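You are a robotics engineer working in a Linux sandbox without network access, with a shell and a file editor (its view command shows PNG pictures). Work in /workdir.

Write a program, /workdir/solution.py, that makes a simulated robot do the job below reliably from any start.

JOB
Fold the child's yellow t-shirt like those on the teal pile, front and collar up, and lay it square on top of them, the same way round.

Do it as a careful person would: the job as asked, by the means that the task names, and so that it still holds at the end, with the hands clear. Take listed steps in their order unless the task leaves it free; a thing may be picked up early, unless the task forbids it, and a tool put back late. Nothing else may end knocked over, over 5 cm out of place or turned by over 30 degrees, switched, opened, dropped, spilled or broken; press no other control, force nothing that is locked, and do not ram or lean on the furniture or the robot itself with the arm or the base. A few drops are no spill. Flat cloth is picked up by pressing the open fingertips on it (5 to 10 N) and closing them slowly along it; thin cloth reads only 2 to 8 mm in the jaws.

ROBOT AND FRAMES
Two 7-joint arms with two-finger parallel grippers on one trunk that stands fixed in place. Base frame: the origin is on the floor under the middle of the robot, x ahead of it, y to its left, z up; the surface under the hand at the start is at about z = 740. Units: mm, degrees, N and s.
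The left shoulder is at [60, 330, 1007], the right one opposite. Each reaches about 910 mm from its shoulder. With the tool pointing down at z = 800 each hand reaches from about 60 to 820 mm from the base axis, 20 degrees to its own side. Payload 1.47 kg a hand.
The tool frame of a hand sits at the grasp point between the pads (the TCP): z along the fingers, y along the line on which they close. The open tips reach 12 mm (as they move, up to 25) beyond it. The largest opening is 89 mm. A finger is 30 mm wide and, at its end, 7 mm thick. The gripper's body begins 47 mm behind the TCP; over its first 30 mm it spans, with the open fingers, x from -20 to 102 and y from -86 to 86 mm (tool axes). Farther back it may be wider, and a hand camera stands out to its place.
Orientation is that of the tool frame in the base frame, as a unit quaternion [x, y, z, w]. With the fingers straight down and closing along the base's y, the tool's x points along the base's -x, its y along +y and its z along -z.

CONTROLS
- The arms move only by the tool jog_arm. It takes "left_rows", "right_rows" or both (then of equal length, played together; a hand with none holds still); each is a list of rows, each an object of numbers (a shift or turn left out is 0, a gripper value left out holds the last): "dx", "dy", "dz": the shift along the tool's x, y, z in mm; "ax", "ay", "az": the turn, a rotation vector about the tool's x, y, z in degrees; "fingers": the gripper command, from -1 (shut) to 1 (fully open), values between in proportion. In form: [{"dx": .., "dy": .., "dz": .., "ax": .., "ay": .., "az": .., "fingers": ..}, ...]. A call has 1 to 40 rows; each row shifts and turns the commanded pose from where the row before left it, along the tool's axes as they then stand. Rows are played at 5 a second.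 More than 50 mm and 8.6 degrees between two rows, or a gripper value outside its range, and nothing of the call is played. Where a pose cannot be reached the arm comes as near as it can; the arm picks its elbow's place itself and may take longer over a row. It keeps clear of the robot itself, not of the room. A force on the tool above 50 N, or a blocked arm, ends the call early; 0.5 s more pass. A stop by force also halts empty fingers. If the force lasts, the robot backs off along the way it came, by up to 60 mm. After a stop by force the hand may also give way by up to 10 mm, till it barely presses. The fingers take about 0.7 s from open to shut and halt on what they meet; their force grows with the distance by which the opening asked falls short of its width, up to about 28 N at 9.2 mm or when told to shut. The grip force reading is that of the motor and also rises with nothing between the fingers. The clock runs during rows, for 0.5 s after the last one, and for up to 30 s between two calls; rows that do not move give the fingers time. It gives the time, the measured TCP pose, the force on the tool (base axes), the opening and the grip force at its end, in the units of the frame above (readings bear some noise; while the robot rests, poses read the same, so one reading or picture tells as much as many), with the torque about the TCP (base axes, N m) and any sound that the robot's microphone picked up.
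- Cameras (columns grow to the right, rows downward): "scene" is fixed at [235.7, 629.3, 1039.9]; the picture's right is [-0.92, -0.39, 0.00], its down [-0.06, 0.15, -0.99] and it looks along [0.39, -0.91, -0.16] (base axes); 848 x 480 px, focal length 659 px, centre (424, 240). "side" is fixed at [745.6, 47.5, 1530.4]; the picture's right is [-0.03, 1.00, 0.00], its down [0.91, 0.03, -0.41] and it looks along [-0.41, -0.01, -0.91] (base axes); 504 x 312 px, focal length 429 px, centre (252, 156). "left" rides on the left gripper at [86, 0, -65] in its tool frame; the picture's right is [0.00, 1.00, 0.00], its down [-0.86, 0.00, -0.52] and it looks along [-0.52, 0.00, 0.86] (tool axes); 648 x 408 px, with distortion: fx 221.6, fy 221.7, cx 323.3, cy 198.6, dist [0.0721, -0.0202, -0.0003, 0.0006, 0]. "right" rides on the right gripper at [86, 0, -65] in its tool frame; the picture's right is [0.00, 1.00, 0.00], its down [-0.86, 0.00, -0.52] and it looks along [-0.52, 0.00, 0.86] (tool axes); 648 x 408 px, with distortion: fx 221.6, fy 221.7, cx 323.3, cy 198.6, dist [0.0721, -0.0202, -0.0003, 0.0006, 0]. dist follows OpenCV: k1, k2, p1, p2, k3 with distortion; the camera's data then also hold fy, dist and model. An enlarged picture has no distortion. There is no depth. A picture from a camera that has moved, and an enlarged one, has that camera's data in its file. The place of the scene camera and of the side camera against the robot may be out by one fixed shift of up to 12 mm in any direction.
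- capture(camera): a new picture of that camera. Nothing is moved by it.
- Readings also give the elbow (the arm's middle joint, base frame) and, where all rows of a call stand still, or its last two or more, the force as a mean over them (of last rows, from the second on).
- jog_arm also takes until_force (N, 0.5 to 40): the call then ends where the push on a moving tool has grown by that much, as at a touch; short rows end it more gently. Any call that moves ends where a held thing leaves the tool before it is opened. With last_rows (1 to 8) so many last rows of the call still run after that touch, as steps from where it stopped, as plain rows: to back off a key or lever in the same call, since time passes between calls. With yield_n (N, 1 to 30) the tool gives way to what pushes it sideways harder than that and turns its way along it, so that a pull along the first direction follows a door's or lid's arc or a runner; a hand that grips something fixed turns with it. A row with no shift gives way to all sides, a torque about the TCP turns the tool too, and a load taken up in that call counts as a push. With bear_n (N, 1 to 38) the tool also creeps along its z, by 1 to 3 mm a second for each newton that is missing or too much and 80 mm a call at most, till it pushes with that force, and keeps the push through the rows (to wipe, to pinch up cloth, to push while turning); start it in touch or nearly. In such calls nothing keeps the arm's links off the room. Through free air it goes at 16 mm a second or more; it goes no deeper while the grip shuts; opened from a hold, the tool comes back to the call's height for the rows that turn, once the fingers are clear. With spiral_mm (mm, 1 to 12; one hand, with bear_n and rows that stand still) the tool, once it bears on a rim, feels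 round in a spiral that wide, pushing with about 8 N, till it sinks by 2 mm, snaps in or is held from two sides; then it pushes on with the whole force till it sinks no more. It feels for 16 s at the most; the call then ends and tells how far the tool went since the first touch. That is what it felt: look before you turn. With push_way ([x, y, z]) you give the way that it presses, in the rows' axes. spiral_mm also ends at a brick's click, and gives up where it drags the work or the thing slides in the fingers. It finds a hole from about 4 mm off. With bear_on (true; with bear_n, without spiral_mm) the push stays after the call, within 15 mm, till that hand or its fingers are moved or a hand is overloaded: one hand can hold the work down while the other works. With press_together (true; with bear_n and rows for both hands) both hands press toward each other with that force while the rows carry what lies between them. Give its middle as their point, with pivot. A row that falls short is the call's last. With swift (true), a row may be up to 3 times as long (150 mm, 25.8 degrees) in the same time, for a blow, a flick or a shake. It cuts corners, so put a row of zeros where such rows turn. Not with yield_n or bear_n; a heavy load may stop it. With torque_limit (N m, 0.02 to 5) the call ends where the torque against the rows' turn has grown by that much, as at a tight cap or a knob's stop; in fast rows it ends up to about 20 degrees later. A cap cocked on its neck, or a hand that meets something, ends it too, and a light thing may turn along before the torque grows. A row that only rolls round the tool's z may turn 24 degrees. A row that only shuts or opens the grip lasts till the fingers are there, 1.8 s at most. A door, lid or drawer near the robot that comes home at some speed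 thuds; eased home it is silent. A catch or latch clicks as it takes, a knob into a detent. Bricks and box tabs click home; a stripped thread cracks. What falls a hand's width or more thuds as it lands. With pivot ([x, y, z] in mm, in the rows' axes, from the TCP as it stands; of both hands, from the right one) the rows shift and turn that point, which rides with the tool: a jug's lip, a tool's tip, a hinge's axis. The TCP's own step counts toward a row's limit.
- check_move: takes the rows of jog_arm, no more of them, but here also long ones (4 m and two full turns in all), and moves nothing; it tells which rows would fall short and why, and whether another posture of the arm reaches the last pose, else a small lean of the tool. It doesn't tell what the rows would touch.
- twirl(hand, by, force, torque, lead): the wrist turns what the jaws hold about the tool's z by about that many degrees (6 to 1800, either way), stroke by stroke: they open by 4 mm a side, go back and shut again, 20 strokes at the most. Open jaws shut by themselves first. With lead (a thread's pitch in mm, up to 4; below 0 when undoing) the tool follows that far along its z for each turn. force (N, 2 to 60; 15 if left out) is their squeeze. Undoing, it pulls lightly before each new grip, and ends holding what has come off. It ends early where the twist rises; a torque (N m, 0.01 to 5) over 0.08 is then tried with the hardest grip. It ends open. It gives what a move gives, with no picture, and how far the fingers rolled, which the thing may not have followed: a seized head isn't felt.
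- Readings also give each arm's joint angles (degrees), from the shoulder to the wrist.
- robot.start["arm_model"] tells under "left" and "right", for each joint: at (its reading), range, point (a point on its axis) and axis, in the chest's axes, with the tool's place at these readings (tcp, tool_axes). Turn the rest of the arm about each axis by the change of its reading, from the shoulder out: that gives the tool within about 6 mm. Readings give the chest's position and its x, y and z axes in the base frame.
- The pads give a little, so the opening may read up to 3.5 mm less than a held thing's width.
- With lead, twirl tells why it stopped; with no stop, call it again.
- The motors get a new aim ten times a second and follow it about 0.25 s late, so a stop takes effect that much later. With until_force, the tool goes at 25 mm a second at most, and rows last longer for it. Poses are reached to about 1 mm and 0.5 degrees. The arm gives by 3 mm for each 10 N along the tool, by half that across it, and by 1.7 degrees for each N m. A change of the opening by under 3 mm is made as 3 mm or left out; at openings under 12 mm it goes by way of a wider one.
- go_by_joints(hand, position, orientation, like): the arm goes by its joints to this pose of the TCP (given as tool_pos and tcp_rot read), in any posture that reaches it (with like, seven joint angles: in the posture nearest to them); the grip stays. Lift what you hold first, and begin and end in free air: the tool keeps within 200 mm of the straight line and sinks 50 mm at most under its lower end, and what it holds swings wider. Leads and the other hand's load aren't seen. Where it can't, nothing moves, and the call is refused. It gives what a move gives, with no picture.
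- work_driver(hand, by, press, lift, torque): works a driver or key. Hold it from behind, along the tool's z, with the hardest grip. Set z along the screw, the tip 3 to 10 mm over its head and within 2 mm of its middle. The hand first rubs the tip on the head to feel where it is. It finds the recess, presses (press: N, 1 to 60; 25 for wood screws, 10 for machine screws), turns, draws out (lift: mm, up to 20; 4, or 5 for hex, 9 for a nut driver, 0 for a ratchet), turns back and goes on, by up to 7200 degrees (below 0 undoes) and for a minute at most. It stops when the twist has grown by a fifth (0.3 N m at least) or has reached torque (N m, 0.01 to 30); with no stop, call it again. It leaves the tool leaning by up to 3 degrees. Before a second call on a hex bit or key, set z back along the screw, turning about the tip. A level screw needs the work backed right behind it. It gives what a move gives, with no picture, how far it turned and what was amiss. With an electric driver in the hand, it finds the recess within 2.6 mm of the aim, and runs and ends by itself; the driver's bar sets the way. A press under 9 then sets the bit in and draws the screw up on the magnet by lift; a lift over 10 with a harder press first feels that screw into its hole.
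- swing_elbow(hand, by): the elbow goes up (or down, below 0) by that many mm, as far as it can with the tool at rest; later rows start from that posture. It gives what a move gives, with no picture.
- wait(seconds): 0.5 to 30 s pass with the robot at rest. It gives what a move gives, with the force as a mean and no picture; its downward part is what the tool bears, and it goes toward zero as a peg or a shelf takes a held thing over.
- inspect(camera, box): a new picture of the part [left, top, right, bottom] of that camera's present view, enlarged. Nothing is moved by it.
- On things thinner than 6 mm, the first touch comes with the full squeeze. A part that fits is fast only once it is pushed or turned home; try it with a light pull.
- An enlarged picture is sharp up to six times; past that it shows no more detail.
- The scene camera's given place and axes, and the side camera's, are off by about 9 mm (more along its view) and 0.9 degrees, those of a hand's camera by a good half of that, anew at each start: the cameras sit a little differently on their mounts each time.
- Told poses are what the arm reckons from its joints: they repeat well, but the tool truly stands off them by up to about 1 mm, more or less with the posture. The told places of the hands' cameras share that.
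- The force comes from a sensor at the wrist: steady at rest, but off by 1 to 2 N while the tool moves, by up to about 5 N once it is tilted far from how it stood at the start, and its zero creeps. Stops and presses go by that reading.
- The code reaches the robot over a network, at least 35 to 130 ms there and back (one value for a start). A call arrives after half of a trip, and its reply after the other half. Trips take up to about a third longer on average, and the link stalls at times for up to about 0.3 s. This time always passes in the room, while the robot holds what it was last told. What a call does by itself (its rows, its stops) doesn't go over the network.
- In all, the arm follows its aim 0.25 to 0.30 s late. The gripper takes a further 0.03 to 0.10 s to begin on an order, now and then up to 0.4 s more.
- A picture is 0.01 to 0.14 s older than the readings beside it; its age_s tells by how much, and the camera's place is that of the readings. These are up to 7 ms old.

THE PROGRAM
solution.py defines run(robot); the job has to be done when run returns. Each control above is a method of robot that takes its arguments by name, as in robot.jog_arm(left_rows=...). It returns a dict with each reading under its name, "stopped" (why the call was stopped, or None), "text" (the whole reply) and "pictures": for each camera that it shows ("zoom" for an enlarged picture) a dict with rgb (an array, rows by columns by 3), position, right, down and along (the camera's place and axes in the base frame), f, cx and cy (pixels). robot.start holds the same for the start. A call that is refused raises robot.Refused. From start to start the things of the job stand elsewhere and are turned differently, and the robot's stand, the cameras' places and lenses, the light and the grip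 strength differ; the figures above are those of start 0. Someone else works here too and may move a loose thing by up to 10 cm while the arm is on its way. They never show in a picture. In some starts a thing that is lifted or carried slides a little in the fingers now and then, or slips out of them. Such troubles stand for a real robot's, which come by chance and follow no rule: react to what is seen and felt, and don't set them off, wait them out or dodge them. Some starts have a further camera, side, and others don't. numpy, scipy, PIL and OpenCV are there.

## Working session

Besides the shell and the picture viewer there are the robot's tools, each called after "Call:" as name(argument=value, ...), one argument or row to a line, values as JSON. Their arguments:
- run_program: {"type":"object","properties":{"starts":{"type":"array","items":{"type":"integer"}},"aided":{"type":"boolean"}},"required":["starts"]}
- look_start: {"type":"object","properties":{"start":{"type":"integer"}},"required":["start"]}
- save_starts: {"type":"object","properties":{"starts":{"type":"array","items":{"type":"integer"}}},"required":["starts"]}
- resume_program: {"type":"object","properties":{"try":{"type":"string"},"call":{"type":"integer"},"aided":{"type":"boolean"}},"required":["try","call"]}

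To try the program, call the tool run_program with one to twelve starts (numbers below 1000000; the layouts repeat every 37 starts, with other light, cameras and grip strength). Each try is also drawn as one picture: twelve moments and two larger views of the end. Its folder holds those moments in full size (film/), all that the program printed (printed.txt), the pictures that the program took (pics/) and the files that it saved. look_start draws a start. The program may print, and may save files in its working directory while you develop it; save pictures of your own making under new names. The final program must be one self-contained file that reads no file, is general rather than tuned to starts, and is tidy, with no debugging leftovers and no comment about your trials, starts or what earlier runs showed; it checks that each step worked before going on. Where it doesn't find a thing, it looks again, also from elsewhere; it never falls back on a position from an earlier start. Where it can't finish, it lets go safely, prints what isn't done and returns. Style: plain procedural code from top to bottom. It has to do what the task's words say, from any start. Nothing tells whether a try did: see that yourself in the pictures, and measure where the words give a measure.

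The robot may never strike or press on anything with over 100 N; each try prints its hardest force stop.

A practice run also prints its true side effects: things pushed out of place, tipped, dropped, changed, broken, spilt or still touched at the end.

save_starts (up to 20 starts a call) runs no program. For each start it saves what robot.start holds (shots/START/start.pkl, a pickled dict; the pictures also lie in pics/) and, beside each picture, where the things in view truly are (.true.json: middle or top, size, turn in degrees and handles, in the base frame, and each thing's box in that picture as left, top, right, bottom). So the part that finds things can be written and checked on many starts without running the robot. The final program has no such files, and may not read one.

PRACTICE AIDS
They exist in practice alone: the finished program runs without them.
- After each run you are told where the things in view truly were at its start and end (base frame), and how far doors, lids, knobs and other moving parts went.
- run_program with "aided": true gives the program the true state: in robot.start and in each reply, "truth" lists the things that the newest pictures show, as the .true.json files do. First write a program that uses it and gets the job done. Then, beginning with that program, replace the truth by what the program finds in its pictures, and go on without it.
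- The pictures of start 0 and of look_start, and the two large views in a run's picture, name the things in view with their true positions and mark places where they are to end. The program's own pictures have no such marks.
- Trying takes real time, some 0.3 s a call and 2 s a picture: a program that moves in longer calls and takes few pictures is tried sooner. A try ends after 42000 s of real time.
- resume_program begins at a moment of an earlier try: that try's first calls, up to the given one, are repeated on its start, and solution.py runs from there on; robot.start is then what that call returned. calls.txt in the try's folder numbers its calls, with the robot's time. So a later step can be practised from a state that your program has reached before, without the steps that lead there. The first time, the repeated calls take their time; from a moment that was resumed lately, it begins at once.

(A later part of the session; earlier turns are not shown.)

```bash
cd /workdir && cat src/b_see.py
```

```text
# ---------------------------------------------------------------- what is on the table

def yellowness(colour):
    return (colour[..., 1] - colour[..., 2]) / colour[..., 1]


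def learn_colours(hand, colour, seen):
    """How yellow the wood and the shirt look to this camera."""
    yellow = yellowness(colour)
    ahead = (np.abs(MAP_X - 550)[:, None] < 280) & (np.abs(MAP_Y)[None, :] < 300)
    warm = seen & ahead & (colour[..., 0] > 70) & (colour[..., 1] < 250) & (yellow > 0.1)
    if warm.sum() < 200:
        warm = seen & ahead
    wood = np.percentile(yellow[warm], 30)
    wood = np.median(yellow[warm & (yellow < wood + 0.12)])
    shirt = yellow[seen & (colour[..., 0] > 70) & (yellow > wood + 0.17)]
    if wood < 0.48 or hand not in S["colours"]:
        S["colours"][hand] = (wood, np.median(shirt) if len(shirt) > 500 else wood + 0.32)


def shirt_score(hand, colour):
    """Above zero on the shirt. Where green is overexposed, everything looks paler."""
    wood, shirt = S["colours"][hand]
    burnt = np.clip((colour[..., 1] - 247) / 8, 0, 1)
    limit = wood + (shirt - wood) * (0.55 - 0.33 * burnt)
    return np.where(colour[..., 0] > 45, yellowness(colour) - limit, -0.05)


def survey(cameras, up=4.0):
    """One top view from several pictures: the shirt's outline and the bare table."""
    points = map_points()
    score, wood = np.full(points.shape[:2], np.inf), np.zeros(points.shape[:2], bool)
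    for camera in cameras:
        colour, seen = sample(camera, points, up)
        learn_colours(camera["hand"], colour, seen)
        own = shirt_score(camera["hand"], colour)
        score = np.where(seen, np.minimum(score, own), score)
        level, yellow = S["colours"][camera["hand"]][0], yellowness(colour)
        bright = np.median(colour[..., 0][seen & (np.abs(yellow - level) < 0.05)])
        wood |= seen & (yellow > 0.66 * level) & (own < 0) & (colour[..., 0] > 0.55 * bright)
    unseen = np.isinf(score)
    cloth = largest_blob(closed(opened((score > 0) & ~unseen, 3), 4))
    if cloth.sum() * CELL ** 2 < 6000:
        return None
    cloth = ndimage.binary_fill_holes(closed(cloth, 8))
    return {"cloth": cloth, "outline": outline(cloth), "wood": opened(wood & ~cloth, 4), "cameras": cameras,
            "cut off": (ndimage.binary_dilation(cloth, disc(4)) & unseen).sum() > 12}


def table_edges(view):
    """The table's near edge (x) and its left edge (y)."""
    top = largest_blob(closed(view["wood"] | view["cloth"], 12))
    middle = view["outline"].mean(0)
    near = spans(top.T[np.abs(MAP_Y - middle[1]) < 250], MAP_X)[0]
    near = np.nanpercentile(near, 35)
    return near, np.nanmedian(spans(top[(MAP_X > near + 30) & (MAP_X < near + 350)], MAP_Y)[1])


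def teal_blob(camera, up):
    colour, seen = sample(camera, map_points(), up)
    teal = np.where(seen & (colour[..., 2] > 30), (colour[..., 2] - colour[..., 0]) / colour[..., 2], 0)
    strongest = cv2.blur(teal, (30, 30))
    level = strongest.max()
    labels, _ = ndimage.label(opened(teal > 0.55 * level, 4))
    label = labels.ravel()[strongest.argmax()]
    if level < 0.12 or label == 0:
        return None
    return ndimage.binary_fill_holes(labels == label)


def board_edge(camera, pile):
    """Where the pale board under the pile ends on the left (y)."""
    out = np.arange(pile["width"] / 2, pile["width"] / 2 + 90)
    colour, _ = sample(camera, patch(pile["middle"], heading(90), out, np.arange(-60.0, 61)), 8.0)
    wood = np.median(yellowness(colour), 1) > 0.6 * S["colours"][camera["hand"]][0]
    return pile["middle"][1] + out[wood.argmax()]


def box_of(mask):
    """Middle, long axis, length and width of a roughly oblong patch, by its two long sides."""
    middle, size, angle = cv2.minAreaRect(outline(mask).astype(np.float32))
    middle, axis = np.array(middle), heading(angle if size[0] >= size[1] else angle + 90)
    scale = np.arange(-300.0, 301)
    for _ in range(2):
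        shape = cut(mask, patch(middle, axis, scale, scale)) > 0.5
        right, left = spans(shape, scale)
        body = (np.abs(scale) < 0.33 * max(size)) & ~np.isnan(right)
        slope, offset, _ = fit_line(scale[body], (right + left)[body] / 2)
        width = np.median((left - right)[body])
        back, front = spans(shape.T[np.abs(scale - offset) < 0.4 * width], scale)
        back, front = np.nanpercentile(back, 10), np.nanpercentile(front, 90)
        middle = middle + axis * (back + front) / 2 + left_of(axis) * offset
        axis = unit(axis + slope * left_of(axis))
    return {"middle": middle, "axis": axis, "length": front - back, "width": width}


def neck_dip(mask, box, axis):
    """How far the middle of that end lies back from the collar's two points."""
    along, across = np.arange(0.0, 200), np.arange(-70.0, 71)
    end = spans(cut(mask, patch(box["middle"], axis, along, across)).T > 0.5, along)[1]
    return (np.nanmax(end[across < -30]) + np.nanmax(end[across > 30])) / 2 - np.nanmean(end[np.abs(across) < 20])


def find_hem(view):
    """A straight end of the shirt's width with square corners: its middle, the way up the shirt, its corners."""
    points = view["outline"]
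    hull = cv2.approxPolyDP(cv2.convexHull(points.astype(np.float32)), 12, True)[:, 0]
    depth, across = np.arange(-40.0, 140), np.arange(-300.0, 301)
    found = []
    for a, b in zip(hull, np.roll(hull, -1, 0)):
        if np.linalg.norm(b - a) < 150:
            continue
        middle, axis = (a + b) / 2, left_of(unit(b - a))
        if axis @ (points.mean(0) - middle) < 0:
            axis = -axis
        for _ in range(2):
            shape = cut(view["cloth"], patch(middle, axis, depth, across)) > 0.5
            right, left = spans(shape, across)
            body = (depth > 30) & (depth < 115) & ~np.isnan(right)
            if body.sum() < 60 or np.median((left - right)[body]) < 200:
                break
            sides = [fit_line(depth[body], edge[body]) for edge in (right, left)]
            end = spans(shape.T, depth)[0]
            between = (across > sides[0][1] + 20) & (across < sides[1][1] - 20) & ~np.isnan(end)
            if between.sum() < 100:
                break
            slope, offset, misfit = fit_line(across[between], end[between])
            corners = [middle + left_of(axis) * side[1] + axis * (offset + slope * side[1]) for side in sides]
            middle, axis = np.mean(corners, 0), -left_of(unit(corners[1] - corners[0]))
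        else:
            width = np.linalg.norm(corners[1] - corners[0])
            misfit = max(misfit / 1.5, sides[0][2], sides[1][2])
            extent = (points - middle) @ axis
            if 245 < width < 350 and misfit < 10 and max(abs(side[0]) for side in sides) < 0.35 and extent.min() > -30:
                found.append({"middle": middle, "axis": axis, "corners": corners, "width": width, "misfit": misfit,
                              "length": extent.max()})
    return min(found, key=lambda hem: hem["misfit"], default=None)


def profile(mask, origin, axis):
    """For each millimetre up the shirt, where its right and its left edge lie."""
    along, across = np.arange(-120.0, 560), np.arange(-320.0, 321)
    right, left = spans(cut(mask, patch(origin, axis, along, across)) > 0.5, across)
    some = ~np.isnan(right)
    return along[some], {-1: right[some], 1: left[some]}


def find_neck(mask, origin, axis):
    """The point about which the collar end is most nearly symmetric, and how far from it that is."""
    along, across = np.arange(200.0, 560), np.arange(-120.0, 121)
    end = np.nan_to_num(spans(cut(mask, patch(origin, axis, along, across)).T > 0.5, along)[1], nan=200)
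    out = np.arange(1, 76)
    misfits = []
    for middle in range(85, 156):
        uneven = end[middle + out] - end[middle - out]
        misfits.append(np.sqrt(np.mean((uneven - out * (uneven @ out) / (out @ out)) ** 2)))
    middle = 85 + np.argmin(misfits)
    top = (end[middle:middle + 76].max() + end[middle - 75:middle].max()) / 2
    return origin + top * axis + across[middle] * left_of(axis), min(misfits)


def edge_distance(camera, point, outward):
    """How far from this point the cloth ends in that direction, seen from close by; None if it does not."""
    depth = np.arange(-40.0, 85)
    colour, seen = sample(camera, patch(point, outward, depth, np.arange(-10.0, 11)), 3.0)
    visible = seen.sum(1) > 5
    if visible.mean() < 0.5:
        return None
    line = np.interp(depth, depth[visible], (yellowness(colour) * seen).sum(1)[visible] / seen.sum(1)[visible])
    inside = np.array([line[i - 7:i].mean() for i in range(7, len(line) - 14)])
    outside = np.array([(line[i:i + 7].mean() + line[i + 7:i + 14].max()) / 2 for i in range(7, len(line) - 14)])
    step = np.where(inside > max(inside.max() - 0.18, S["colours"][camera["hand"]][0] + 0.08), inside - outside, 0)
    return depth[7 + step.argmax()] - 0.5 if step.max() > 0.09 else None


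def lettering(colour, seen):
    """How strongly a line of print shows across this patch of cloth: as a narrow band that is less yellow."""
    yellow = cv2.blur(np.where(seen, yellowness(colour), 0), (41, 5))
    dip = np.minimum(yellow[:-30], yellow[30:]) - yellow[15:-15]
    return np.where(yellow[15:-15] > 0.15, dip, 0).max()


def shows_front(view, hem):
    """Whether the print lies up."""
    chest = patch(hem["middle"], hem["axis"], np.arange(165.0, 265), np.arange(-60.0, 61))
    strength = [lettering(*sample(camera, chest, 5.0)) for camera in view["cameras"]]
    log("lettering", strength)
    return max(strength) > 0.09
```

```bash
cd /workdir && cat src/c_hands.py
```

```text
# ---------------------------------------------------------------- looking round

def lookout(hand):
    return {"at": np.array([S["near"] + 135, S["line"] + SIDE[hand] * 150]), "up": 390.0,
            "yaw": 0.0, "lean": np.zeros(2), "gap": OPEN}


def withdraw(hands=HANDS):
    """Raise the empty hands to where their cameras overlook the work, and undo any twist in the arms."""
    ways = {}
    for hand in hands:
        pose, goal = S["pose"][hand], lookout(hand)
        ways[hand] = [within_reach(hand, pose["at"], max(pose["up"], 110), pose["lean"]),
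                      dict(goal, yaw=pose["yaw"] - np.clip(pose["yaw"], -40, 40)), goal]
    arrived = move(ways)
    for hand in hands:
        inward = -SIDE[hand] * bearing(lookout(hand)["at"] - SHOULDER[hand])
        log("joints", hand, S["read"][f"{hand}_joint angles"], inward)
        if not arrived or abs(reading(hand, "joint angles")[0] - inward) > 45:
            reset_posture(hand, lookout(hand))


def look():
    """Survey the table; if the shirt is not wholly in view, from further places as well."""
    withdraw()
    cameras = [shoot(hand) for hand in HANDS]
    view = survey(cameras)
    for shift in ([-50, 130], [150, 0]):
        if view is not None and not view["cut off"]:
            break
        move({hand: [{"at": lookout(hand)["at"] + np.array(shift) * [1, SIDE[hand]], "yaw": SIDE[hand] * 15}]
              for hand in HANDS})
        cameras += [shoot(hand) for hand in HANDS]
        view = survey(cameras)
        withdraw()
    if view is None:
        raise Setback("the shirt is not in view")
    return view


def gauge(hand, view):
    """On a bare spot of the table, measure the hand's camera mount and the table's height."""
    room = ndimage.distance_transform_edt(view["wood"]) * CELL
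    wanted = np.array([S["near"] + 120, view["outline"][:, 1].mean() + SIDE[hand] * 210])
    merit = np.minimum(room, 100) - 0.15 * np.linalg.norm(map_points() - wanted, axis=-1)
    spot = map_points()[np.unravel_index(merit.argmax(), merit.shape)]
    move({hand: [{"at": spot, "up": 170, "yaw": SIDE[hand] * 10}, {"up": 110}]})
    colour, seen = sample(shoot(hand), patch(spot, heading(10), np.arange(-25.0, 26), np.arange(-60.0, 61)), 0.0)
    mounted = touched = False
    if (shirt_score(hand, colour)[seen] < 0).mean() > 0.9:
        move({hand: [{"up": 18}]})
        mounted = measure_mount(hand)
        move({hand: [{"up": 14, "gap": 30, "rows": 3}]})
        touched = not move({hand: [{"up": -15}]}, step=3, until_force=4)
    if touched:
        S["table"][hand] += S["pose"][hand]["up"] + 0.3 * reading(hand, "wrist_force")[2]
        adopt_reading(hand)
    log("gauge", hand, mounted, touched, S["mount"][hand], S["table"][hand])
    withdraw([hand])
    return mounted and touched


def prepare(robot):
    """Bring the arms into a known posture, find the table's free part and gauge both hands."""
    S.update(robot=robot, read=dict(robot.start), table={}, mount={}, pose={}, colours={}, near=240.0, line=0.0)
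    for hand in HANDS:
        S["table"][hand], S["mount"][hand], S["pose"][hand] = 740.0, (np.zeros(3), np.zeros(3)), lookout(hand)
        adopt_reading(hand)
    for hand in HANDS:
        reset_posture(hand, lookout(hand))
    view = look()
    S["near"], left_edge = table_edges(view)
    S["line"] = min(0.0, left_edge - 250)
    pile = teal_blob(shoot("right"), 40.0)
    if pile is not None:
        S["pile"] = box_of(pile)
        S["line"] = max(S["line"], S["pile"]["middle"][1] + 400)
    for hand in HANDS:
        if not gauge(hand, view) and not gauge(hand, look()):
            print(f"The {hand} hand could not be gauged; going on with its nominal figures.")


# ---------------------------------------------------------------- handling cloth

def pinch(grips, gap, inset=3.0, height=10.0, gather=True, outlined=True):
    """Pinch up the cloth's edge.

    A grip gives a point on the edge, the way inward, the wished yaw and perhaps a lean. Where the
    edge is outlined against the table, its place is checked from close by before it is taken.
    With `gather` the inner finger stands still, so that the cloth is not drawn outward.
    """
    ways, places, hover = {}, {}, height + 55
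    for hand, grip in grips.items():
        place = places[hand] = grip["edge"] + (gap / 2 + inset) * grip["inward"]
        yaw, lean = yaw_for(hand, grip["inward"], place, grip["yaw"]), grip.get("lean", np.zeros(2))
        crosses = len(grips) > 1 and SIDE[hand] * place[1] < -60
        before = (np.array([place[0], 0.0]), hover + 10) if crosses else (place, 150)
        ways[hand] = [{"yaw": yaw - np.clip(yaw - S["pose"][hand]["yaw"], -40, 40), "lean": np.zeros(2)},
                      dict(within_reach(hand, *before, lean), yaw=yaw, gap=gap), within_reach(hand, place, hover, lean)]
    if not move(ways):
        raise Setback("the edge is out of reach")
    for hand, grip in grips.items():
        camera = shoot(hand)
        for outward, wanted in [(-grip["inward"], gap / 2 + inset)] * outlined + grip.get("beside", []):
            distance = edge_distance(camera, places[hand], outward)
            log("snap", hand, distance, wanted)
            if distance is None or abs(distance - wanted) > 25:
                raise Setback("the edge is not where it was seen")
            places[hand] = places[hand] + (distance - wanted) * outward
        level = left_of(grip["inward"]) if abs(unit(places[hand] - SHOULDER[hand]) @ grip["inward"]) < 0.75 else None
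        low = within_reach(hand, places[hand], height, grip.get("lean", np.zeros(2)), level)
        ways[hand] = [dict(low, up=low["up"] + 10), low]
    if not move(ways):
        raise Setback("something is in the way of the fingers")
    for hand, grip in grips.items():
        shut = {"at": places[hand] + gather * gap / 2 * grip["inward"], "gap": 0, "rows": 6}
        ways[hand] = [{"rows": 5 + int(height / 4)}, shut, {"rows": 2}]
    move(ways, bear_n=PRESS)
    if min(reading(hand, "gripper_width") for hand in grips) < 1.0:
        raise Setback("the fingers closed on nothing")


def carry(ways, **options):
    """Move with cloth in the hands, which has to stay there."""
    arrived = move(ways, **options)
    stopped = S["read"]["stopped"] or ""
    if "held thing" in stopped or min(reading(hand, "gripper_width") for hand in ways) < 0.1:
        raise Setback("the cloth slipped from the fingers")
    if not arrived and not (stopped and "until_force" in options):
        raise Setback("the way is blocked")
    return arrived


def let_go(onward, gap=34.0, sweep=0.0):
    """Open the fingers, drawing them a little onward, and lift them off the cloth."""
    ways = {}
    for hand, way in onward.items():
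        pose = S["pose"][hand]
        up = pose["up"] + gap / 2 * np.sin(np.radians(abs(pose["lean"] @ way)))
        ways[hand] = [{"at": pose["at"] + 8 * way, "up": up, "gap": gap, "rows": 3}, {"at": pose["at"] + (12 + sweep) * way, "rows": 2},
                      within_reach(hand, pose["at"] + (16 + sweep) * way - 0.7 * pose["lean"] @ way * way, up + 40, pose["lean"])]
    move(ways, step=20)


def abreast(middle, half, angle, up, leans=None):
    """Waypoints with the left hand on that bearing from the middle and the right one opposite."""
    across = S["pose"]["left"]["at"] - S["pose"]["right"]["at"]
    turn = (angle - bearing(across) + 180) % 360 - 180
    return {hand: dict(within_reach(hand, middle + SIDE[hand] * half * heading(angle), up, leans[hand] if leans else np.zeros(2)),
                       yaw=S["pose"][hand]["yaw"] + turn) for hand in HANDS}


def in_turn(*stages):
    return {hand: [stage[hand] for stage in stages] for hand in HANDS}


def span():
    """The middle between the hands, half their distance and the left one's bearing from there."""
    left, right = S["pose"]["left"]["at"], S["pose"]["right"]["at"]
    return (left + right) / 2, np.linalg.norm(left - right) / 2, bearing(left - right)


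# ---------------------------------------------------------------- spreading the shirt

def hang_by(ends):
    """Take the shirt by these two points, hang it up and stretch it between the hands."""
    inward = unit(ends[1] - ends[0])
    turn = (270 - bearing(-inward)) % 360 - 180
    pinch({hand: {"edge": end, "inward": SIDE[hand] * inward, "yaw": SIDE[hand] * 180 - turn}
           for hand, end in zip(HANDS, ends)}, SLEEVE_GAP, inset=SLEEVE_INSET, height=16, gather=False)
    middle, half, angle = span()
    aloft = np.array([S["near"] + 200, S["line"]])
    carry(in_turn(abreast(middle, half, angle, 40), abreast(aloft, min(half, 190), 90, 440)))
    carry(in_turn(abreast(aloft, 270, 90, 440)), step=10, until_force=2.5)


def faces_robot():
    """Whether the hanging shirt turns its print to the robot; the cameras are on the other side."""
    middle, half, angle = span()
    carry(in_turn(abreast(middle, half - 8, angle, 440, {hand: -SIDE[hand] * 28 * heading(angle) for hand in HANDS})))
    down, across = np.meshgrid(np.arange(20.0, 170), np.arange(-60.0, 61), indexing="ij")
    chest = middle + across[..., None] * heading(angle)
    strength = [lettering(*sample(shoot(hand), chest, 440 - down)) for hand in HANDS]
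    log("hanging print", strength)
    return max(strength) < 0.125


def change_hands():
    """Put the hanging shirt down turned by a quarter, and take each of its ends with the other hand."""
    middle = np.array([S["near"] + 235, S["line"]])
    carry(in_turn(abreast(middle, 215, 45, 380), *[abreast(middle + [0, y], 205, 0, up) for y, up in ((80, 330), (-50, 40), (-60, 7))]))
    let_go({hand: SIDE[hand] * heading(0) for hand in HANDS})
    points = outline(largest_blob(opened(look()["cloth"], 12)))
    ends = [points[np.argmax(way * points[:, 0] - 0.3 * np.abs(points[:, 1] - middle[1] + 60))] for way in (-1, 1)]
    hang_by(ends)


def spread(view):
    """Stretch the shirt between the two points that lie farthest apart and lay it on its front, hem away."""
    points = outline(largest_blob(opened(view["cloth"], 12)))
    apart = np.linalg.norm(points[:, None] - points, axis=-1)
    hang_by(sorted(points[list(np.unravel_index(apart.argmax(), apart.shape))], key=lambda point: -point[1]))
    half = span()[1] - 5
    if not faces_robot():
        change_hands()
        half = span()[1] - 5
    end = np.array([S["near"] + FOLD_AT, S["line"]])
    path = ((TRAVEL - 10, 400), (TRAVEL, 335), (TRAVEL / 2 + 25, 185), (28, 30), (0, 7))
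    carry(in_turn(*[abreast(end + [x, 0], half, 90, up) for x, up in path]), step=40)
    let_go({hand: SIDE[hand] * heading(90) for hand in HANDS})
```

```bash
cd /workdir && cat src/d_fold.py; cat dev/wrap.py; cat dev/v1.py; cat dev/build.py
```

```text
# ---------------------------------------------------------------- folding

def arch(hand, point, inward, land, rise, lean, toward, clear=0.0, count=6):
    """Waypoints that turn what the hand holds over the line through that point."""
    start = S["pose"][hand]["at"]
    radius = (point - start) @ inward
    return [within_reach(hand, start + radius * (1 - np.cos(angle)) * inward,
                         (rise * radius + clear) * np.sin(angle) + land * min(1, angle + 0.3), lean, toward)
            for angle in np.linspace(0, np.pi, count + 1)[1:]]


def side_by_side(places, inward):
    """Grips for hands that work close together: cameras outward and wrists leaning apart."""
    places = sorted(places, key=lambda place: -place[1])
    across = left_of(inward) * np.sign(inward[0])
    return {hand: {"edge": place, "inward": inward, "yaw": SIDE[hand] * 270, "lean": -SIDE[hand] * APART * across}
            for hand, place in zip(HANDS, places)}


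def unfold_collar(hem):
    """Raise the hem till the shoulders, which lie doubled over the back, fall open, and draw the shirt out flat."""
    corners = sorted(hem["corners"], key=lambda corner: -corner[1])
    across = unit(corners[0] - corners[1])
    pinch({hand: {"edge": corner - BESIDE * SIDE[hand] * across, "inward": hem["axis"], "yaw": SIDE[hand] * 180,
                  "beside": [(SIDE[hand] * across, BESIDE)]} for hand, corner in zip(HANDS, corners)}, HEM_GAP, inset=HEM_INSET)
    middle, half, angle = span()
    fold, end = middle + (hem["length"] - 20) * hem["axis"], np.array([max(S["near"] + HEM_AT, HEM_MIN) - 25, S["line"]])
    rise = [abreast(middle + share * (fold - middle), half, angle, up) for share, up in ((0.05, 60), (0.35, 0.7 * HIGH), (0.9, HIGH), (1 + PAST / 280, HIGH))]
    carry(in_turn(*rise), step=30)
    top = span()[0]
    carry(in_turn(*[abreast(top + share * (end - top), half, 90, up) for share, up in ((0.25, HIGH - 40), (0.55, 0.5 * HIGH), (0.85, 30), (1, 7))]), step=35)
    let_go({hand: heading(0) for hand in HANDS}, sweep=HEM_SWEEP)


def fold_side(view, origin, axis, side, distance):
    """Fold one side with its sleeve inward, about the line at that distance from the axis.

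    The hand of that side takes the sleeve. It waits halfway till the other arm, which reaches across
    to the hem's corner, is out of its way.
    """
    outward = side * left_of(axis)
    along, edges = profile(opened(view["cloth"], 14), origin, axis)
    reach = side * edges[side]
    sleeve = np.argmax(np.where(along > along[-1] - 190, reach + 0.1 * along, -np.inf))
    corner = np.argmax(reach > np.median(reach[(along > 40) & (along < 140)]) - 20) + 20
    own, other = HANDS if outward[1] > 0 else HANDS[::-1]
    leans = {own: NEAR_LEAN * -axis, other: np.zeros(2)}
    pinch({hand: {"edge": origin + along[i] * axis + reach[i] * outward, "inward": -outward, "yaw": 0, "lean": leans[hand]}
           for hand, i in ((own, sleeve), (other, corner))}, SIDE_GAP, inset=SIDE_INSET)
    ways = {hand: arch(hand, origin + distance * outward, -outward, SIDE_LAND, 0.7, leans[hand], axis, CORNER_CLEAR * (hand == other), LAG + 1 if hand == other else 8) for hand in HANDS}
    carry({own: ways[own][:LAG + 1], other: ways[other]}, step=25)
    let_go({other: -outward}, sweep=CORNER_SWEEP)
    aside = within_reach(other, np.array([S["near"] + 330, S["line"] + SIDE[other] * 230]), 150)
    rest = ways[own][LAG + 1:]
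    carry({own: [{}] + rest, other: [aside] + [{}] * len(rest)})
    let_go({own: -outward}, sweep=SIDE_SWEEP)


def fold_sides(view, hem):
    """Fold both sides onto the back; gives the way from hem to collar."""
    origin = hem["middle"]
    neck, misfit = find_neck(view["cloth"], origin, hem["axis"])
    axis = unit(neck - origin)
    log("neck", neck, misfit, axis, hem["axis"])
    fold_side(view, origin, axis, 1, WIDTH / 2)
    view = look()
    along, edges = profile(view["cloth"], origin, axis)
    body = (along > along[0] + 30) & (along < along[-1] - 70)
    slope, offset, misfit = fit_line(along[body], edges[1][body])
    neck, _ = find_neck(view["cloth"], origin, axis)
    offset, slope = offset + 200 * (slope - np.clip(slope, -0.04, 0.04)), np.clip(slope, -0.04, 0.04)
    origin, axis = origin + offset * left_of(axis), unit(axis + slope * left_of(axis))
    half = (origin - neck) @ left_of(axis)
    log("first fold", slope, offset, misfit, half)
    width = np.clip(2 * half, WIDTH - 6, WIDTH + 6)
    fold_side(view, origin - width / 2 * left_of(axis), axis, -1, width / 2)
    return axis


def fold_in_half(axis):
    """Lay the collar end of the strip over its hem end."""
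    view = look()
    strip = box_of(view["cloth"])
    log("strip", strip)
    axis = strip["axis"] * np.sign(strip["axis"] @ axis)
    hem = strip["middle"] - axis * strip["length"] / 2
    along, shoulders = np.arange(250.0, 500), []
    for side in (1, -1):
        start = hem + side * (strip["width"] / 2 - SHOULDER_EDGE) * left_of(axis)
        inside = cut(view["cloth"], patch(start, axis, along, np.zeros(1)))[:, 0] > 0.5
        shoulders.append(start + along[inside].max() * axis)
    grips = side_by_side(shoulders, -axis)
    pinch(grips, HALF_GAP, inset=HALF_INSET, height=18)
    ways = {hand: arch(hand, hem + (strip["length"] - LENGTH) * axis, -axis, HALF_LAND, HALF_RISE, grips[hand]["lean"], axis) for hand in HANDS}
    carry(ways, step=25)
    let_go({hand: -axis for hand in HANDS}, sweep=HALF_SWEEP)
    return -axis


# ---------------------------------------------------------------- the pile

def view_of_pile():
    """A picture of the pile from straight above."""
    move({"right": [{"at": S["pile"]["middle"] - [0, 50], "up": 330, "yaw": -90, "lean": np.array([0.0, 20.0]), "gap": OPEN}]})
    return shoot("right")


def measure_pile():
    """Find the top shirt of the pile, which end its collar is at, and the board's left edge."""
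    camera = view_of_pile()
    mask = teal_blob(camera, PILE_TOP - 6)
    pile = box_of(mask)
    dips = [neck_dip(mask, pile, way * pile["axis"]) for way in (1, -1)]
    if dips[1] > dips[0]:
        pile["axis"] = -pile["axis"]
    log("pile", pile, dips)
    S["pile"] = pile


def push_board(way, distance):
    """Slide the board that far along x or y, with the sides of the right hand's fingers."""
    pile = S["pile"]
    start = pile["middle"] - way * (abs(way @ BOARD) / 2 + 15)
    yaw = {(-1, 0): -180, (0, 1): -270, (0, -1): -90, (1, 0): 0}[tuple(way)]
    over = {"at": start - 25 * way, "up": 200, "yaw": yaw, "gap": 46, "lean": np.zeros(2)}
    go({"right": [{"up": 200}, over, {"up": 110}]})
    go({"right": [{"up": 2}]}, step=5, until_force=6)
    go({"right": [{"at": start + distance * way}]}, step=PUSH_STEP)
    go({"right": [{"at": start + (distance - 20) * way, "up": 8}, {"up": 200}]})
    pile["middle"] = pile["middle"] + distance * way


def view_from_above(point):
    move({"right": [dict(within_reach("right", point - [0, 50], 330, np.array([0.0, 20.0])), yaw=-90, gap=OPEN)]})
    return shoot("right")


def lay_on_pile(axis):
    """Bring the pile up to the folded shirt, draw the shirt onto it by its fold, and put the pile back."""
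    packet = box_of(look()["cloth"])
    log("packet", packet)
    if abs(packet["axis"] @ axis) < 0.7:
        packet.update(axis=left_of(packet["axis"]), length=packet["width"], width=packet["length"])
    axis = packet["axis"] * np.sign(packet["axis"] @ axis)
    fold = packet["middle"] - axis * packet["length"] / 2
    view_from_above(packet["middle"] - [60, 0])
    dev_pictures()
    measure_pile()
    home = S["pile"]["middle"]
    push_board(np.array([-1, 0]), home[0] - (fold[0] - CLEAR - BOARD[0] / 2))
    push_board(np.array([0, 1]), fold[1] - home[1])
    measure_pile()
    pile = S["pile"]
    withdraw()
    grips = side_by_side([fold + side * (packet["width"] / 2 - EDGE) * left_of(axis) for side in (1, -1)], axis)
    pinch(grips, PACKET_GAP, inset=PACKET_INSET, height=30)
    leans = {hand: grips[hand]["lean"] for hand in HANDS}
    middle, half, angle = span()
    edge, square = pile["middle"] + pile["axis"] * 110, bearing(pile["axis"]) + 90
    stages = [abreast(middle - 12 * axis, half, angle, PILE_TOP + 5, leans)]
    stages += [abreast(edge + x * pile["axis"], half, square, PILE_TOP + up, leans) for x, up in PATH]
    carry(in_turn(*stages), step=DRAG_STEP)
    dev_pictures()
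    end = edge - (220 - 0.8 * (PACKET_GAP + PACKET_INSET)) * pile["axis"]
    carry(in_turn(*[abreast(end + x * pile["axis"], half, square, PILE_TOP + up, leans) for x, up in PATH2]), step=DRAG_STEP)
    let_go({hand: -pile["axis"] for hand in HANDS}, gap=PACKET_GAP + 4)
    move({hand: [within_reach(hand, S["pose"][hand]["at"] + [0, SIDE[hand] * 40], 220, S["pose"][hand]["lean"])] for hand in HANDS})
    withdraw()
    view_of_pile()
    dev_pictures()
    if RETURN:
        go({"left": [{"at": np.array([S["near"] + 100, 480])}]})
        push_board(np.array([1, 0]), home[0] - pile["middle"][0])
        push_board(np.array([0, -1]), pile["middle"][1] - home[1])
        view_of_pile()


def run(robot):
    prepare(robot)
    for _ in range(5):
        try:
            view = look()
            hem = find_hem(view)
            log("view", hem and {k: hem[k] for k in ("middle", "axis", "width", "length", "misfit")})
            if hem is None:
                if "spread" in S:
                    break
                S["spread"] = True
                spread(view)
            elif hem["length"] < 340:
                unfold_collar(hem)
            else:
                lay_on_pile(fold_in_half(fold_sides(view, hem)))
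                break
        except Setback as setback:
            log("SETBACK", setback)
            let_go({hand: np.zeros(2) for hand in HANDS})
    withdraw()


# ---- dev
import time as _time
np.set_printoptions(precision=1, suppress=True, linewidth=250)
PRESS=7; SLEEVE_GAP=30; HEM_GAP=26; SIDE_GAP=26; HALF_GAP=32; ARC=0.7; LAND=10; WIDTH=186; LENGTH=224; APART=12
SLEEVE_INSET=-8; FREE=211; PILE_TOP=50; PACKET_GAP=32; PACKET_INSET=3; SWAP=False; TRAVEL=410; FLAP_INSET=10; OVER=8; UNFOLD=dict(land=10); SIDE_TURN=dict(land=14); HALF_TURN=dict(land=20); OWN_FAR=False; RETURN=False; HIGH=340; PAST=30; FOLD_AT=80; PUSH_STEP=18; EDGE=28; DRAG=15
HEM_AT=455; HEM_MIN=690; HEM_SWEEP=0; SIDE_LAND=14; SIDE_SWEEP=25; SHOULDER_EDGE=20; HALF_GAP=36; HALF_INSET=0; HALF_LAND=22; HALF_RISE=0.6; HALF_SWEEP=30; BOARD=np.array([270,230]); CLEAR=28; OVER=25; DRAG_STEP=16; HIGH=310; PAST=25; FOLD_AT=50; RETURN=True; LENGTH=215
BESIDE=20; HEM_INSET=3; NEAR_LEAN=15; SIDE_INSET=3; CORNER_CLEAR=10; LAG=4; CORNER_SWEEP=0; SIDE_LAND=16; HEM_AT=440; HEM_MIN=680; LENGTH=240; WIDTH=182; FOLD_AT=40; HALF_SWEEP=45; HALF_LAND=20; HALF_RISE=0.55; RETURN=False
P60=dict(PATH=[(20,60),(-80,65)],PATH2=[(40,60),(8,35),(0,12)])
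P90=dict(PATH=[(20,80),(-80,95)],PATH2=[(45,80),(12,45),(0,12)])
P120=dict(PATH=[(20,90),(-60,125)],PATH2=[(70,115),(25,70),(5,35),(0,12)])
P160=dict(PATH=[(30,100),(-20,165)],PATH2=[(110,155),(55,115),(18,65),(0,12)])
globals().update(P90)
def _f(x):
    if isinstance(x, dict): return "{" + ", ".join(f"{k}: {_f(v)}" for k, v in x.items()) + "}"
    if isinstance(x, (list, tuple)): return "[" + ", ".join(_f(v) for v in x) + "]"
    if isinstance(x, np.ndarray) and x.ndim: return "[" + " ".join(_f(float(v)) for v in x.ravel()) + "]"
    if isinstance(x, (float, np.floating, np.ndarray)): return f"{float(x):.3f}" if abs(x) < 1.01 else f"{float(x):.1f}"
    return str(x)
def log(*a):
    with open("log.txt", "a") as f: print(*[_f(x) for x in a], file=f)
_call = call
_n = [0]
def call(name, **arguments):
    import inspect as _i
    who = [f.function for f in _i.stack(0)[1:7] if f.function not in ("move", "<listcomp>", "<dictcomp>", "carry")][:2]
    try:
        r = _call(name, **arguments)
    except S["robot"].Refused as e:
        log("REFUSED", name, e)
        raise
    _n[0] += 1
    R = S["read"]
    if name in ("capture", "inspect"):
        log(f"#{_n[0]} {name} {arguments['camera']} {who} gap", R.get(arguments['camera'] + "_gripper_width"))
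    else:
        log(f"#{_n[0]} t={R['clock']} {name} {who}", *[f"{h[0].upper()} {R[h + '_tool_pos']} w{R[h + '_gripper_width']} F{R[h + '_wrist_force']}" for h in HANDS if h + "_rows" in arguments or arguments.get("hand") == h], r.get("stopped") or "")
        for l in r["text"].split("\n"):
            if "out of reach" in l or "short by" in l or "clear of" in l or "sound" in l: log("   !!", l[:240])
    t = r.get("truth")
    if t and name == "capture" and arguments["camera"] == "right":
        for x in (t["things"] if isinstance(t, dict) else t):
            if "yellow" in x["name"]: log("   TRUE", x["centre"], x.get("own_corners"), x.get("neck"), x.get("lies_open"), x.get("top_z"))
            elif who[-1:] in (["view_of_pile"], ["lay_on_pile"]): log("   TRUE", x["name"][:11], x["centre"], x["yaw"])
    return r
def dev_pictures():
    for c in ("scene", "left", "right"): call("capture", camera=c)
_cams = []
_run = run
def run(robot):
    _cams.extend(robot.start["pictures"])
    key = round(robot.start["left_tool_pos"][0] + robot.start["right_tool_pos"][1], 1)
    globals().update(VARIANTS.get(STARTS.get(key), {}))
    log("start", STARTS.get(key), VARIANTS.get(STARTS.get(key)))
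    if STARTS.get(key) in (4,5,6,8,10,11,15,16,17,18,22,24,26,27,28,29,33,36): globals()["SWAP"] = True
    t0 = _time.time()
    _run(robot)
    log("wall", _time.time() - t0)

D=dict
VARIANTS={
0:D(P90,RETURN=True),
1:D(P120,HEM_INSET=-3,LAG=5,RETURN=True),
2:D(P160,BESIDE=12,CORNER_CLEAR=20),
9:D(P60,HEM_INSET=-3,BESIDE=12,NEAR_LEAN=20),
20:D(P90,HEM_INSET=-7,HEM_GAP=32,SIDE_INSET=-3,LAG=3,CORNER_CLEAR=20),
25:D(P120,HEM_INSET=9,SIDE_INSET=-3,SIDE_GAP=24,DRAG_STEP=30),
3:D(P160,HEM_INSET=-3,SIDE_LAND=22,DRAG_STEP=30),
7:D(P60,BESIDE=12,SIDE_LAND=22,CORNER_SWEEP=20,DRAG_STEP=40),
13:D(P90,HEM_INSET=-3,BESIDE=12,WIDTH=174,LAG=5,NEAR_LEAN=20,EDGE=20),
21:D(P120,HEM_INSET=-7,HEM_GAP=32,BESIDE=12,WIDTH=174,EDGE=20),
23:D(P160,HEM_INSET=9,BESIDE=12,WIDTH=174,CORNER_CLEAR=0,PACKET_GAP=40,PACKET_INSET=-3),
30:D(P90,HEM_INSET=-3,HEM_GAP=34,WIDTH=174,SIDE_INSET=-3,PACKET_GAP=40,PACKET_INSET=-8),
}
import sys,glob,pickle
src=''.join(open(f).read() for f in sorted(glob.glob('/workdir/src/*.py')))
if len(sys.argv)>1:
    st={}
    for f in glob.glob('/workdir/shots/*/start.pkl'):
        s=pickle.load(open(f,'rb')); st[round(s['left_tool_pos'][0]+s['right_tool_pos'][1],1)]=int(f.split('/')[-2])
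    src+=open('/workdir/dev/wrap.py').read()+f'STARTS={st}\nVARIANTS={{}}\n'+open(sys.argv[1]).read()
open('/workdir/solution.py','w').write(src)
compile(src,'s','exec')
```

```bash
cd /workdir && ls runs | tail -30; grep -n "held thing" runs/01[34]_*/log.txt | cut -c1-330; cat dev/looks.py dev/after.py dev/pk.py dev/util.py dev/ed.py
```

```text
012_start23
012_start25
012_start3
012_start30
012_start7
012_start9
013_start0
013_start1
013_start13
013_start2
013_start20
013_start21
013_start23
013_start25
013_start3
013_start30
013_start7
013_start9
014_start0
014_start1
014_start13
014_start2
014_start20
014_start21
014_start23
014_start25
014_start3
014_start30
014_start7
014_start9
runs/013_start0/log.txt:201:#124 t=245.6 jog_arm ['push_board', 'lay_on_pile'] R [244.1, 27.7, 866.8] w46.3 F[0.6, -0.8, -0.2] stopped in row 4 (right hand): the held thing left the tool; the commanded pose is now the measured one
runs/013_start1/log.txt:212:#132 t=286.3 jog_arm ['push_board', 'lay_on_pile'] R [405.4, -285.6, 899.8] w45.2 F[-0.6, -0.3, 0.2] stopped in row 5 (right hand): the held thing left the tool; the commanded pose is now the measured one
runs/013_start21/log.txt:208:#128 t=273.8 jog_arm ['push_board', 'lay_on_pile'] R [513.6, -384.9, 878.2] w44.8 F[0.0, -0.2, 0.0] stopped in row 4 (right hand): the held thing left the tool; the commanded pose is now the measured one
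runs/013_start25/log.txt:203:#125 t=270.9 jog_arm ['push_board', 'lay_on_pile'] R [293.6, 16.7, 865.7] w45.5 F[0.2, 0.0, 0.1] stopped in row 4 (right hand): the held thing left the tool; the commanded pose is now the measured one
runs/014_start3/log.txt:54:#34 t=60.9 jog_arm ['spread', 'run'] L [246.9, 244.7, 773.2] w0.0 F[0.0, 0.2, -0.1] R [245.1, -244.4, 772.9] w2.4 F[0.2, 0.1, 0.7] stopped in row 23 (left hand): the held thing left the tool; the commanded pose is now the measured one
# usage: looks.py run [starts...]  -> one row per try: top views of every look that differs, and the last pile view
import sys,re,glob,os;sys.path.insert(0,'/workdir/dev')
import util,numpy as np,cv2
def shots(d):
    L=open(d+'/log.txt').read().split('\n')
    pics=sorted(glob.glob(d+'/pics/*.png')); caps=[l for l in L if re.match(r'#\d+ (capture|inspect)',l)]
    pics=[p for p in pics if not os.path.basename(p).startswith('000')]
    return list(zip(caps,pics[-len(caps):]))
def top(f,res=2.0,x=(200,860),y=(-290,290),z=746):
    return util.ortho(util.load(f),x[0],x[1],y[0],y[1],z,res)
if __name__=='__main__':
    run=sys.argv[1]; N=int(os.environ.get('N',7)); skip=int(os.environ.get('SKIP',1)); H=int(os.environ.get('H',220))
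    ds=[f'/workdir/runs/{run}_start{s}' for s in sys.argv[2:]] or sorted(glob.glob(f'/workdir/runs/{run}_start*'),key=lambda d:int(d.split('start')[1]))
    ims=[];labs=[]
    for d in ds:
        last=None; row=[]; L=shots(d); txt=open(d+'/log.txt').read()
        x0=float(re.search(r"withdraw[^\n]* R \[([\d.]+)",txt[txt.index('gauge right'):]).group(1))-135-30
        for l,f in L:
            if "capture right ['shoot', 'look']" in l:
                im=top(f,x=(x0,x0+560),y=(-280,280)); g=im.astype(np.float32)+1; y=(g[...,1]-g[...,2])/g[...,1]
                m=cv2.blur((y>np.percentile(y[:,90:],25)+0.17).astype(np.float32),(5,5))[:,:250]
                if last is None or np.abs(m-last).mean()>0.012: row.append((im,d.split('start')[1]+':'+l.split()[0]))
                last=m
        row=row[skip:]
        P=[f for l,f in L if 'view_of_pile' in l]
        if len(P)>2:
            c=util.load(P[-1]); p=c['position']+c['along']*100; p=[p[0]+30,p[1]-35]
            row.append((util.ortho(c,p[0]-160,p[0]+160,p[1]-160,p[1]+160,795,1.1),'end'))
        row=row[-N:] if len(row)>N else row
        row+=[(np.zeros((10,10,3),np.uint8),'')]*(N-len(row))
        ims+=[r[0] for r in row]; labs+=[r[1] for r in row]
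    util.sheet(ims,'/workdir/view/a.png',N,H,labs)
# usage: after.py run step [starts] -> top view at the first look after that step
import sys,re,glob,os;sys.path.insert(0,'/workdir/dev')
import util,numpy as np,cv2,looks
run,step=sys.argv[1:3]; E=os.environ.get
ds=[f'/workdir/runs/{run}_start{s}' for s in sys.argv[3:]] or sorted(glob.glob(f'/workdir/runs/{run}_start*'),key=lambda d:int(d.split('start')[1]))
ims=[];labs=[]
for d in ds:
    txt=open(d+'/log.txt').read(); L=looks.shots(d)
    near=float(re.search(r"withdraw[^\n]* R \[([\d.]+)",txt[txt.index('gauge right'):]).group(1))-float(E('OUT',135))
    ns=[int(m) for m in re.findall(r"#(\d+) [^\n]*'"+step+"'",txt)]
    if not ns: continue
    n=ns[-1] if E('LAST') else ns[0]
    F=[f for l,f in L if "'look']" in l and int(l.split()[0][1:])>n]
    if len(F)<2: continue
    X=eval(E('X','(-30,300)')); Y=eval(E('Y','(-280,280)'))
    ims.append(util.ortho(util.load(F[int(E('K',1))]),near+X[0],near+X[1],Y[0],Y[1],748,1.0)); labs.append(d.split('start')[1])
util.sheet(ims,'/workdir/view/a.png',int(E('N',3)),int(E('H',300)),labs)
import sys;sys.path.insert(0,'/workdir/dev')
import util,looks,numpy as np,cv2,re,glob
run=sys.argv[1]; ims=[];labs=[]
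ds=[f'/workdir/runs/{run}_start{s}' for s in sys.argv[2:]] or sorted(glob.glob(f'/workdir/runs/{run}_start*'),key=lambda d:int(d.split('start')[1]))
for d in ds:
    L=looks.shots(d); txt=open(d+'/log.txt').read()
    D=[f for l,f in L if 'dev_pictures' in l]
    if len(D)<9: continue
    def crop(f,P,r):
        c=util.load(f); u=util.project(c,np.array(P,float)); k=int(r*c['f']/np.linalg.norm(P-c['position'])); im=np.pad(c['rgb'],((600,600),(600,600),(0,0)))
        u=np.clip(u,-300,900).astype(int)+600
        return cv2.resize(im[u[1]-k:u[1]+k,u[0]-k:u[0]+k],(260,260),interpolation=cv2.INTER_CUBIC)
    k=[float(x) for x in re.findall(r'packet \{middle: \[(\S+) (\S+)\]',txt)[-1]]
    p=[float(x) for x in re.findall(r'pile \{middle: \[(\S+) (\S+)\]',txt)[-1]]
    A=[f for l,f in L if 'view_from_above' in l]; V=[f for l,f in L if 'view_of_pile' in l]
    ims+=[util.ortho(util.load(A[0]),k[0]-170,k[0]+170,k[1]-170,k[1]+170,758,1.3),crop(D[0],np.array([*k,760]),170),crop(D[3],np.array([p[0]+100,p[1],800]),190),crop(D[6],np.array([*p,790]),170)]
    ims.append(util.ortho(util.load(V[2]),p[0]-170,p[0]+170,p[1]-170,p[1]+170,805,1.3))
    labs+=[d.split('start')[1],'','','','']
util.sheet(ims,'/workdir/view/a.png',5,260,labs)
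import json,glob,os,numpy as np,cv2
def load(path):
    path=path[:-4] if path.endswith('.png') else path
    c=json.load(open(path+'.json'))
    c={k:(np.array(v,float) if isinstance(v,list) else v) for k,v in c.items()}
    c['rgb']=cv2.imread(path+'.png')[:,:,::-1].copy()
    return c
def project(c,P):
    d=np.asarray(P,float)-c['position']
    z=d@c['along']; x=d@c['right']/z; y=d@c['down']/z
    if c.get('dist') is not None:
        k1,k2,p1,p2,k3=c['dist']; r2=x*x+y*y; s=1+k1*r2+k2*r2*r2+k3*r2**3
        x,y=x*s+2*p1*x*y+p2*(r2+2*x*x), y*s+p1*(r2+2*y*y)+2*p2*x*y
    return np.stack([c['cx']+c['f']*x,c['cy']+c.get('fy',c['f'])*y],-1)
def ortho(c,x0,x1,y0,y1,z=745,res=1.0):
    # picture rows = -x (far at top), cols = -y
    xs=np.arange(x1,x0,-res); ys=np.arange(y1,y0,-res)
    X,Y=np.meshgrid(xs,ys,indexing='ij')
    uv=project(c,np.stack([X,Y,np.full_like(X,z)],-1)).astype(np.float32)
    return cv2.remap(c['rgb'],uv[...,0],uv[...,1],cv2.INTER_LINEAR)
def grid(im,x1,y1,res=1.0,step=50):
    im=im.copy()
    for x in range(-1000,1200,step):
        r=int((x1-x)/res)
        if 0<=r<im.shape[0]:
            cv2.line(im,(0,r),(8,r),(255,0,0),1); cv2.putText(im,str(x),(9,r+4),0,0.35,(255,0,0),1)
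            for y in range(-1000,1200,step):
                cv2.circle(im,(int((y1-y)/res),r),1,(0,0,255),-1)
    for y in range(-1000,1200,step):
        r=int((y1-y)/res)
        if 0<=r<im.shape[1]:
            cv2.line(im,(r,0),(r,8),(255,0,0),1); cv2.putText(im,str(y),(r-10,18),0,0.35,(255,0,0),1)
    return im
def sheet(ims,path,cols=3,h=400,labels=None):
    ims=[cv2.resize(np.ascontiguousarray(i),(int(i.shape[1]*h/i.shape[0]),h),interpolation=cv2.INTER_AREA) for i in ims]
    if labels:
        for i,l in zip(ims,labels): cv2.putText(i,str(l),(5,h-8),0,0.55,(255,0,255),2)
    rows=[np.hstack(ims[i:i+cols]) for i in range(0,len(ims),cols)]
    w=max(r.shape[1] for r in rows)
    cv2.imwrite(path,np.vstack([np.pad(r,((0,0),(0,w-r.shape[1]),(0,0))) for r in rows])[:,:,::-1])
import re
def sub(f,a,b,n=1):
    p='/workdir/src/'+f if '/' not in f else f; s=open(p).read()
    assert s.count(a)>=1,(f,a)
    assert n!=1 or s.count(a)==1,('many',a)
    open(p,'w').write(s.replace(a,b))
def fn(f,name,new):
    p='/workdir/src/'+f; s=open(p).read()
    m=re.search(r'^def '+name+r'\(.*?(?=^\S|\Z)',s[s.index('def '+name+'('):].replace('def '+name+'(','def '+name+'(',1),re.S|re.M) 
    a=s.index('def '+name+'('); b=a+4
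    m=re.search(r'^(def |class |# ---)',s[b:],re.M)
    b=b+m.start() if m else len(s)
    new=new.strip('\n')
    open(p,'w').write(s[:a]+(new+('\n\n\n' if m else '\n') if new else '')+s[b:])
```

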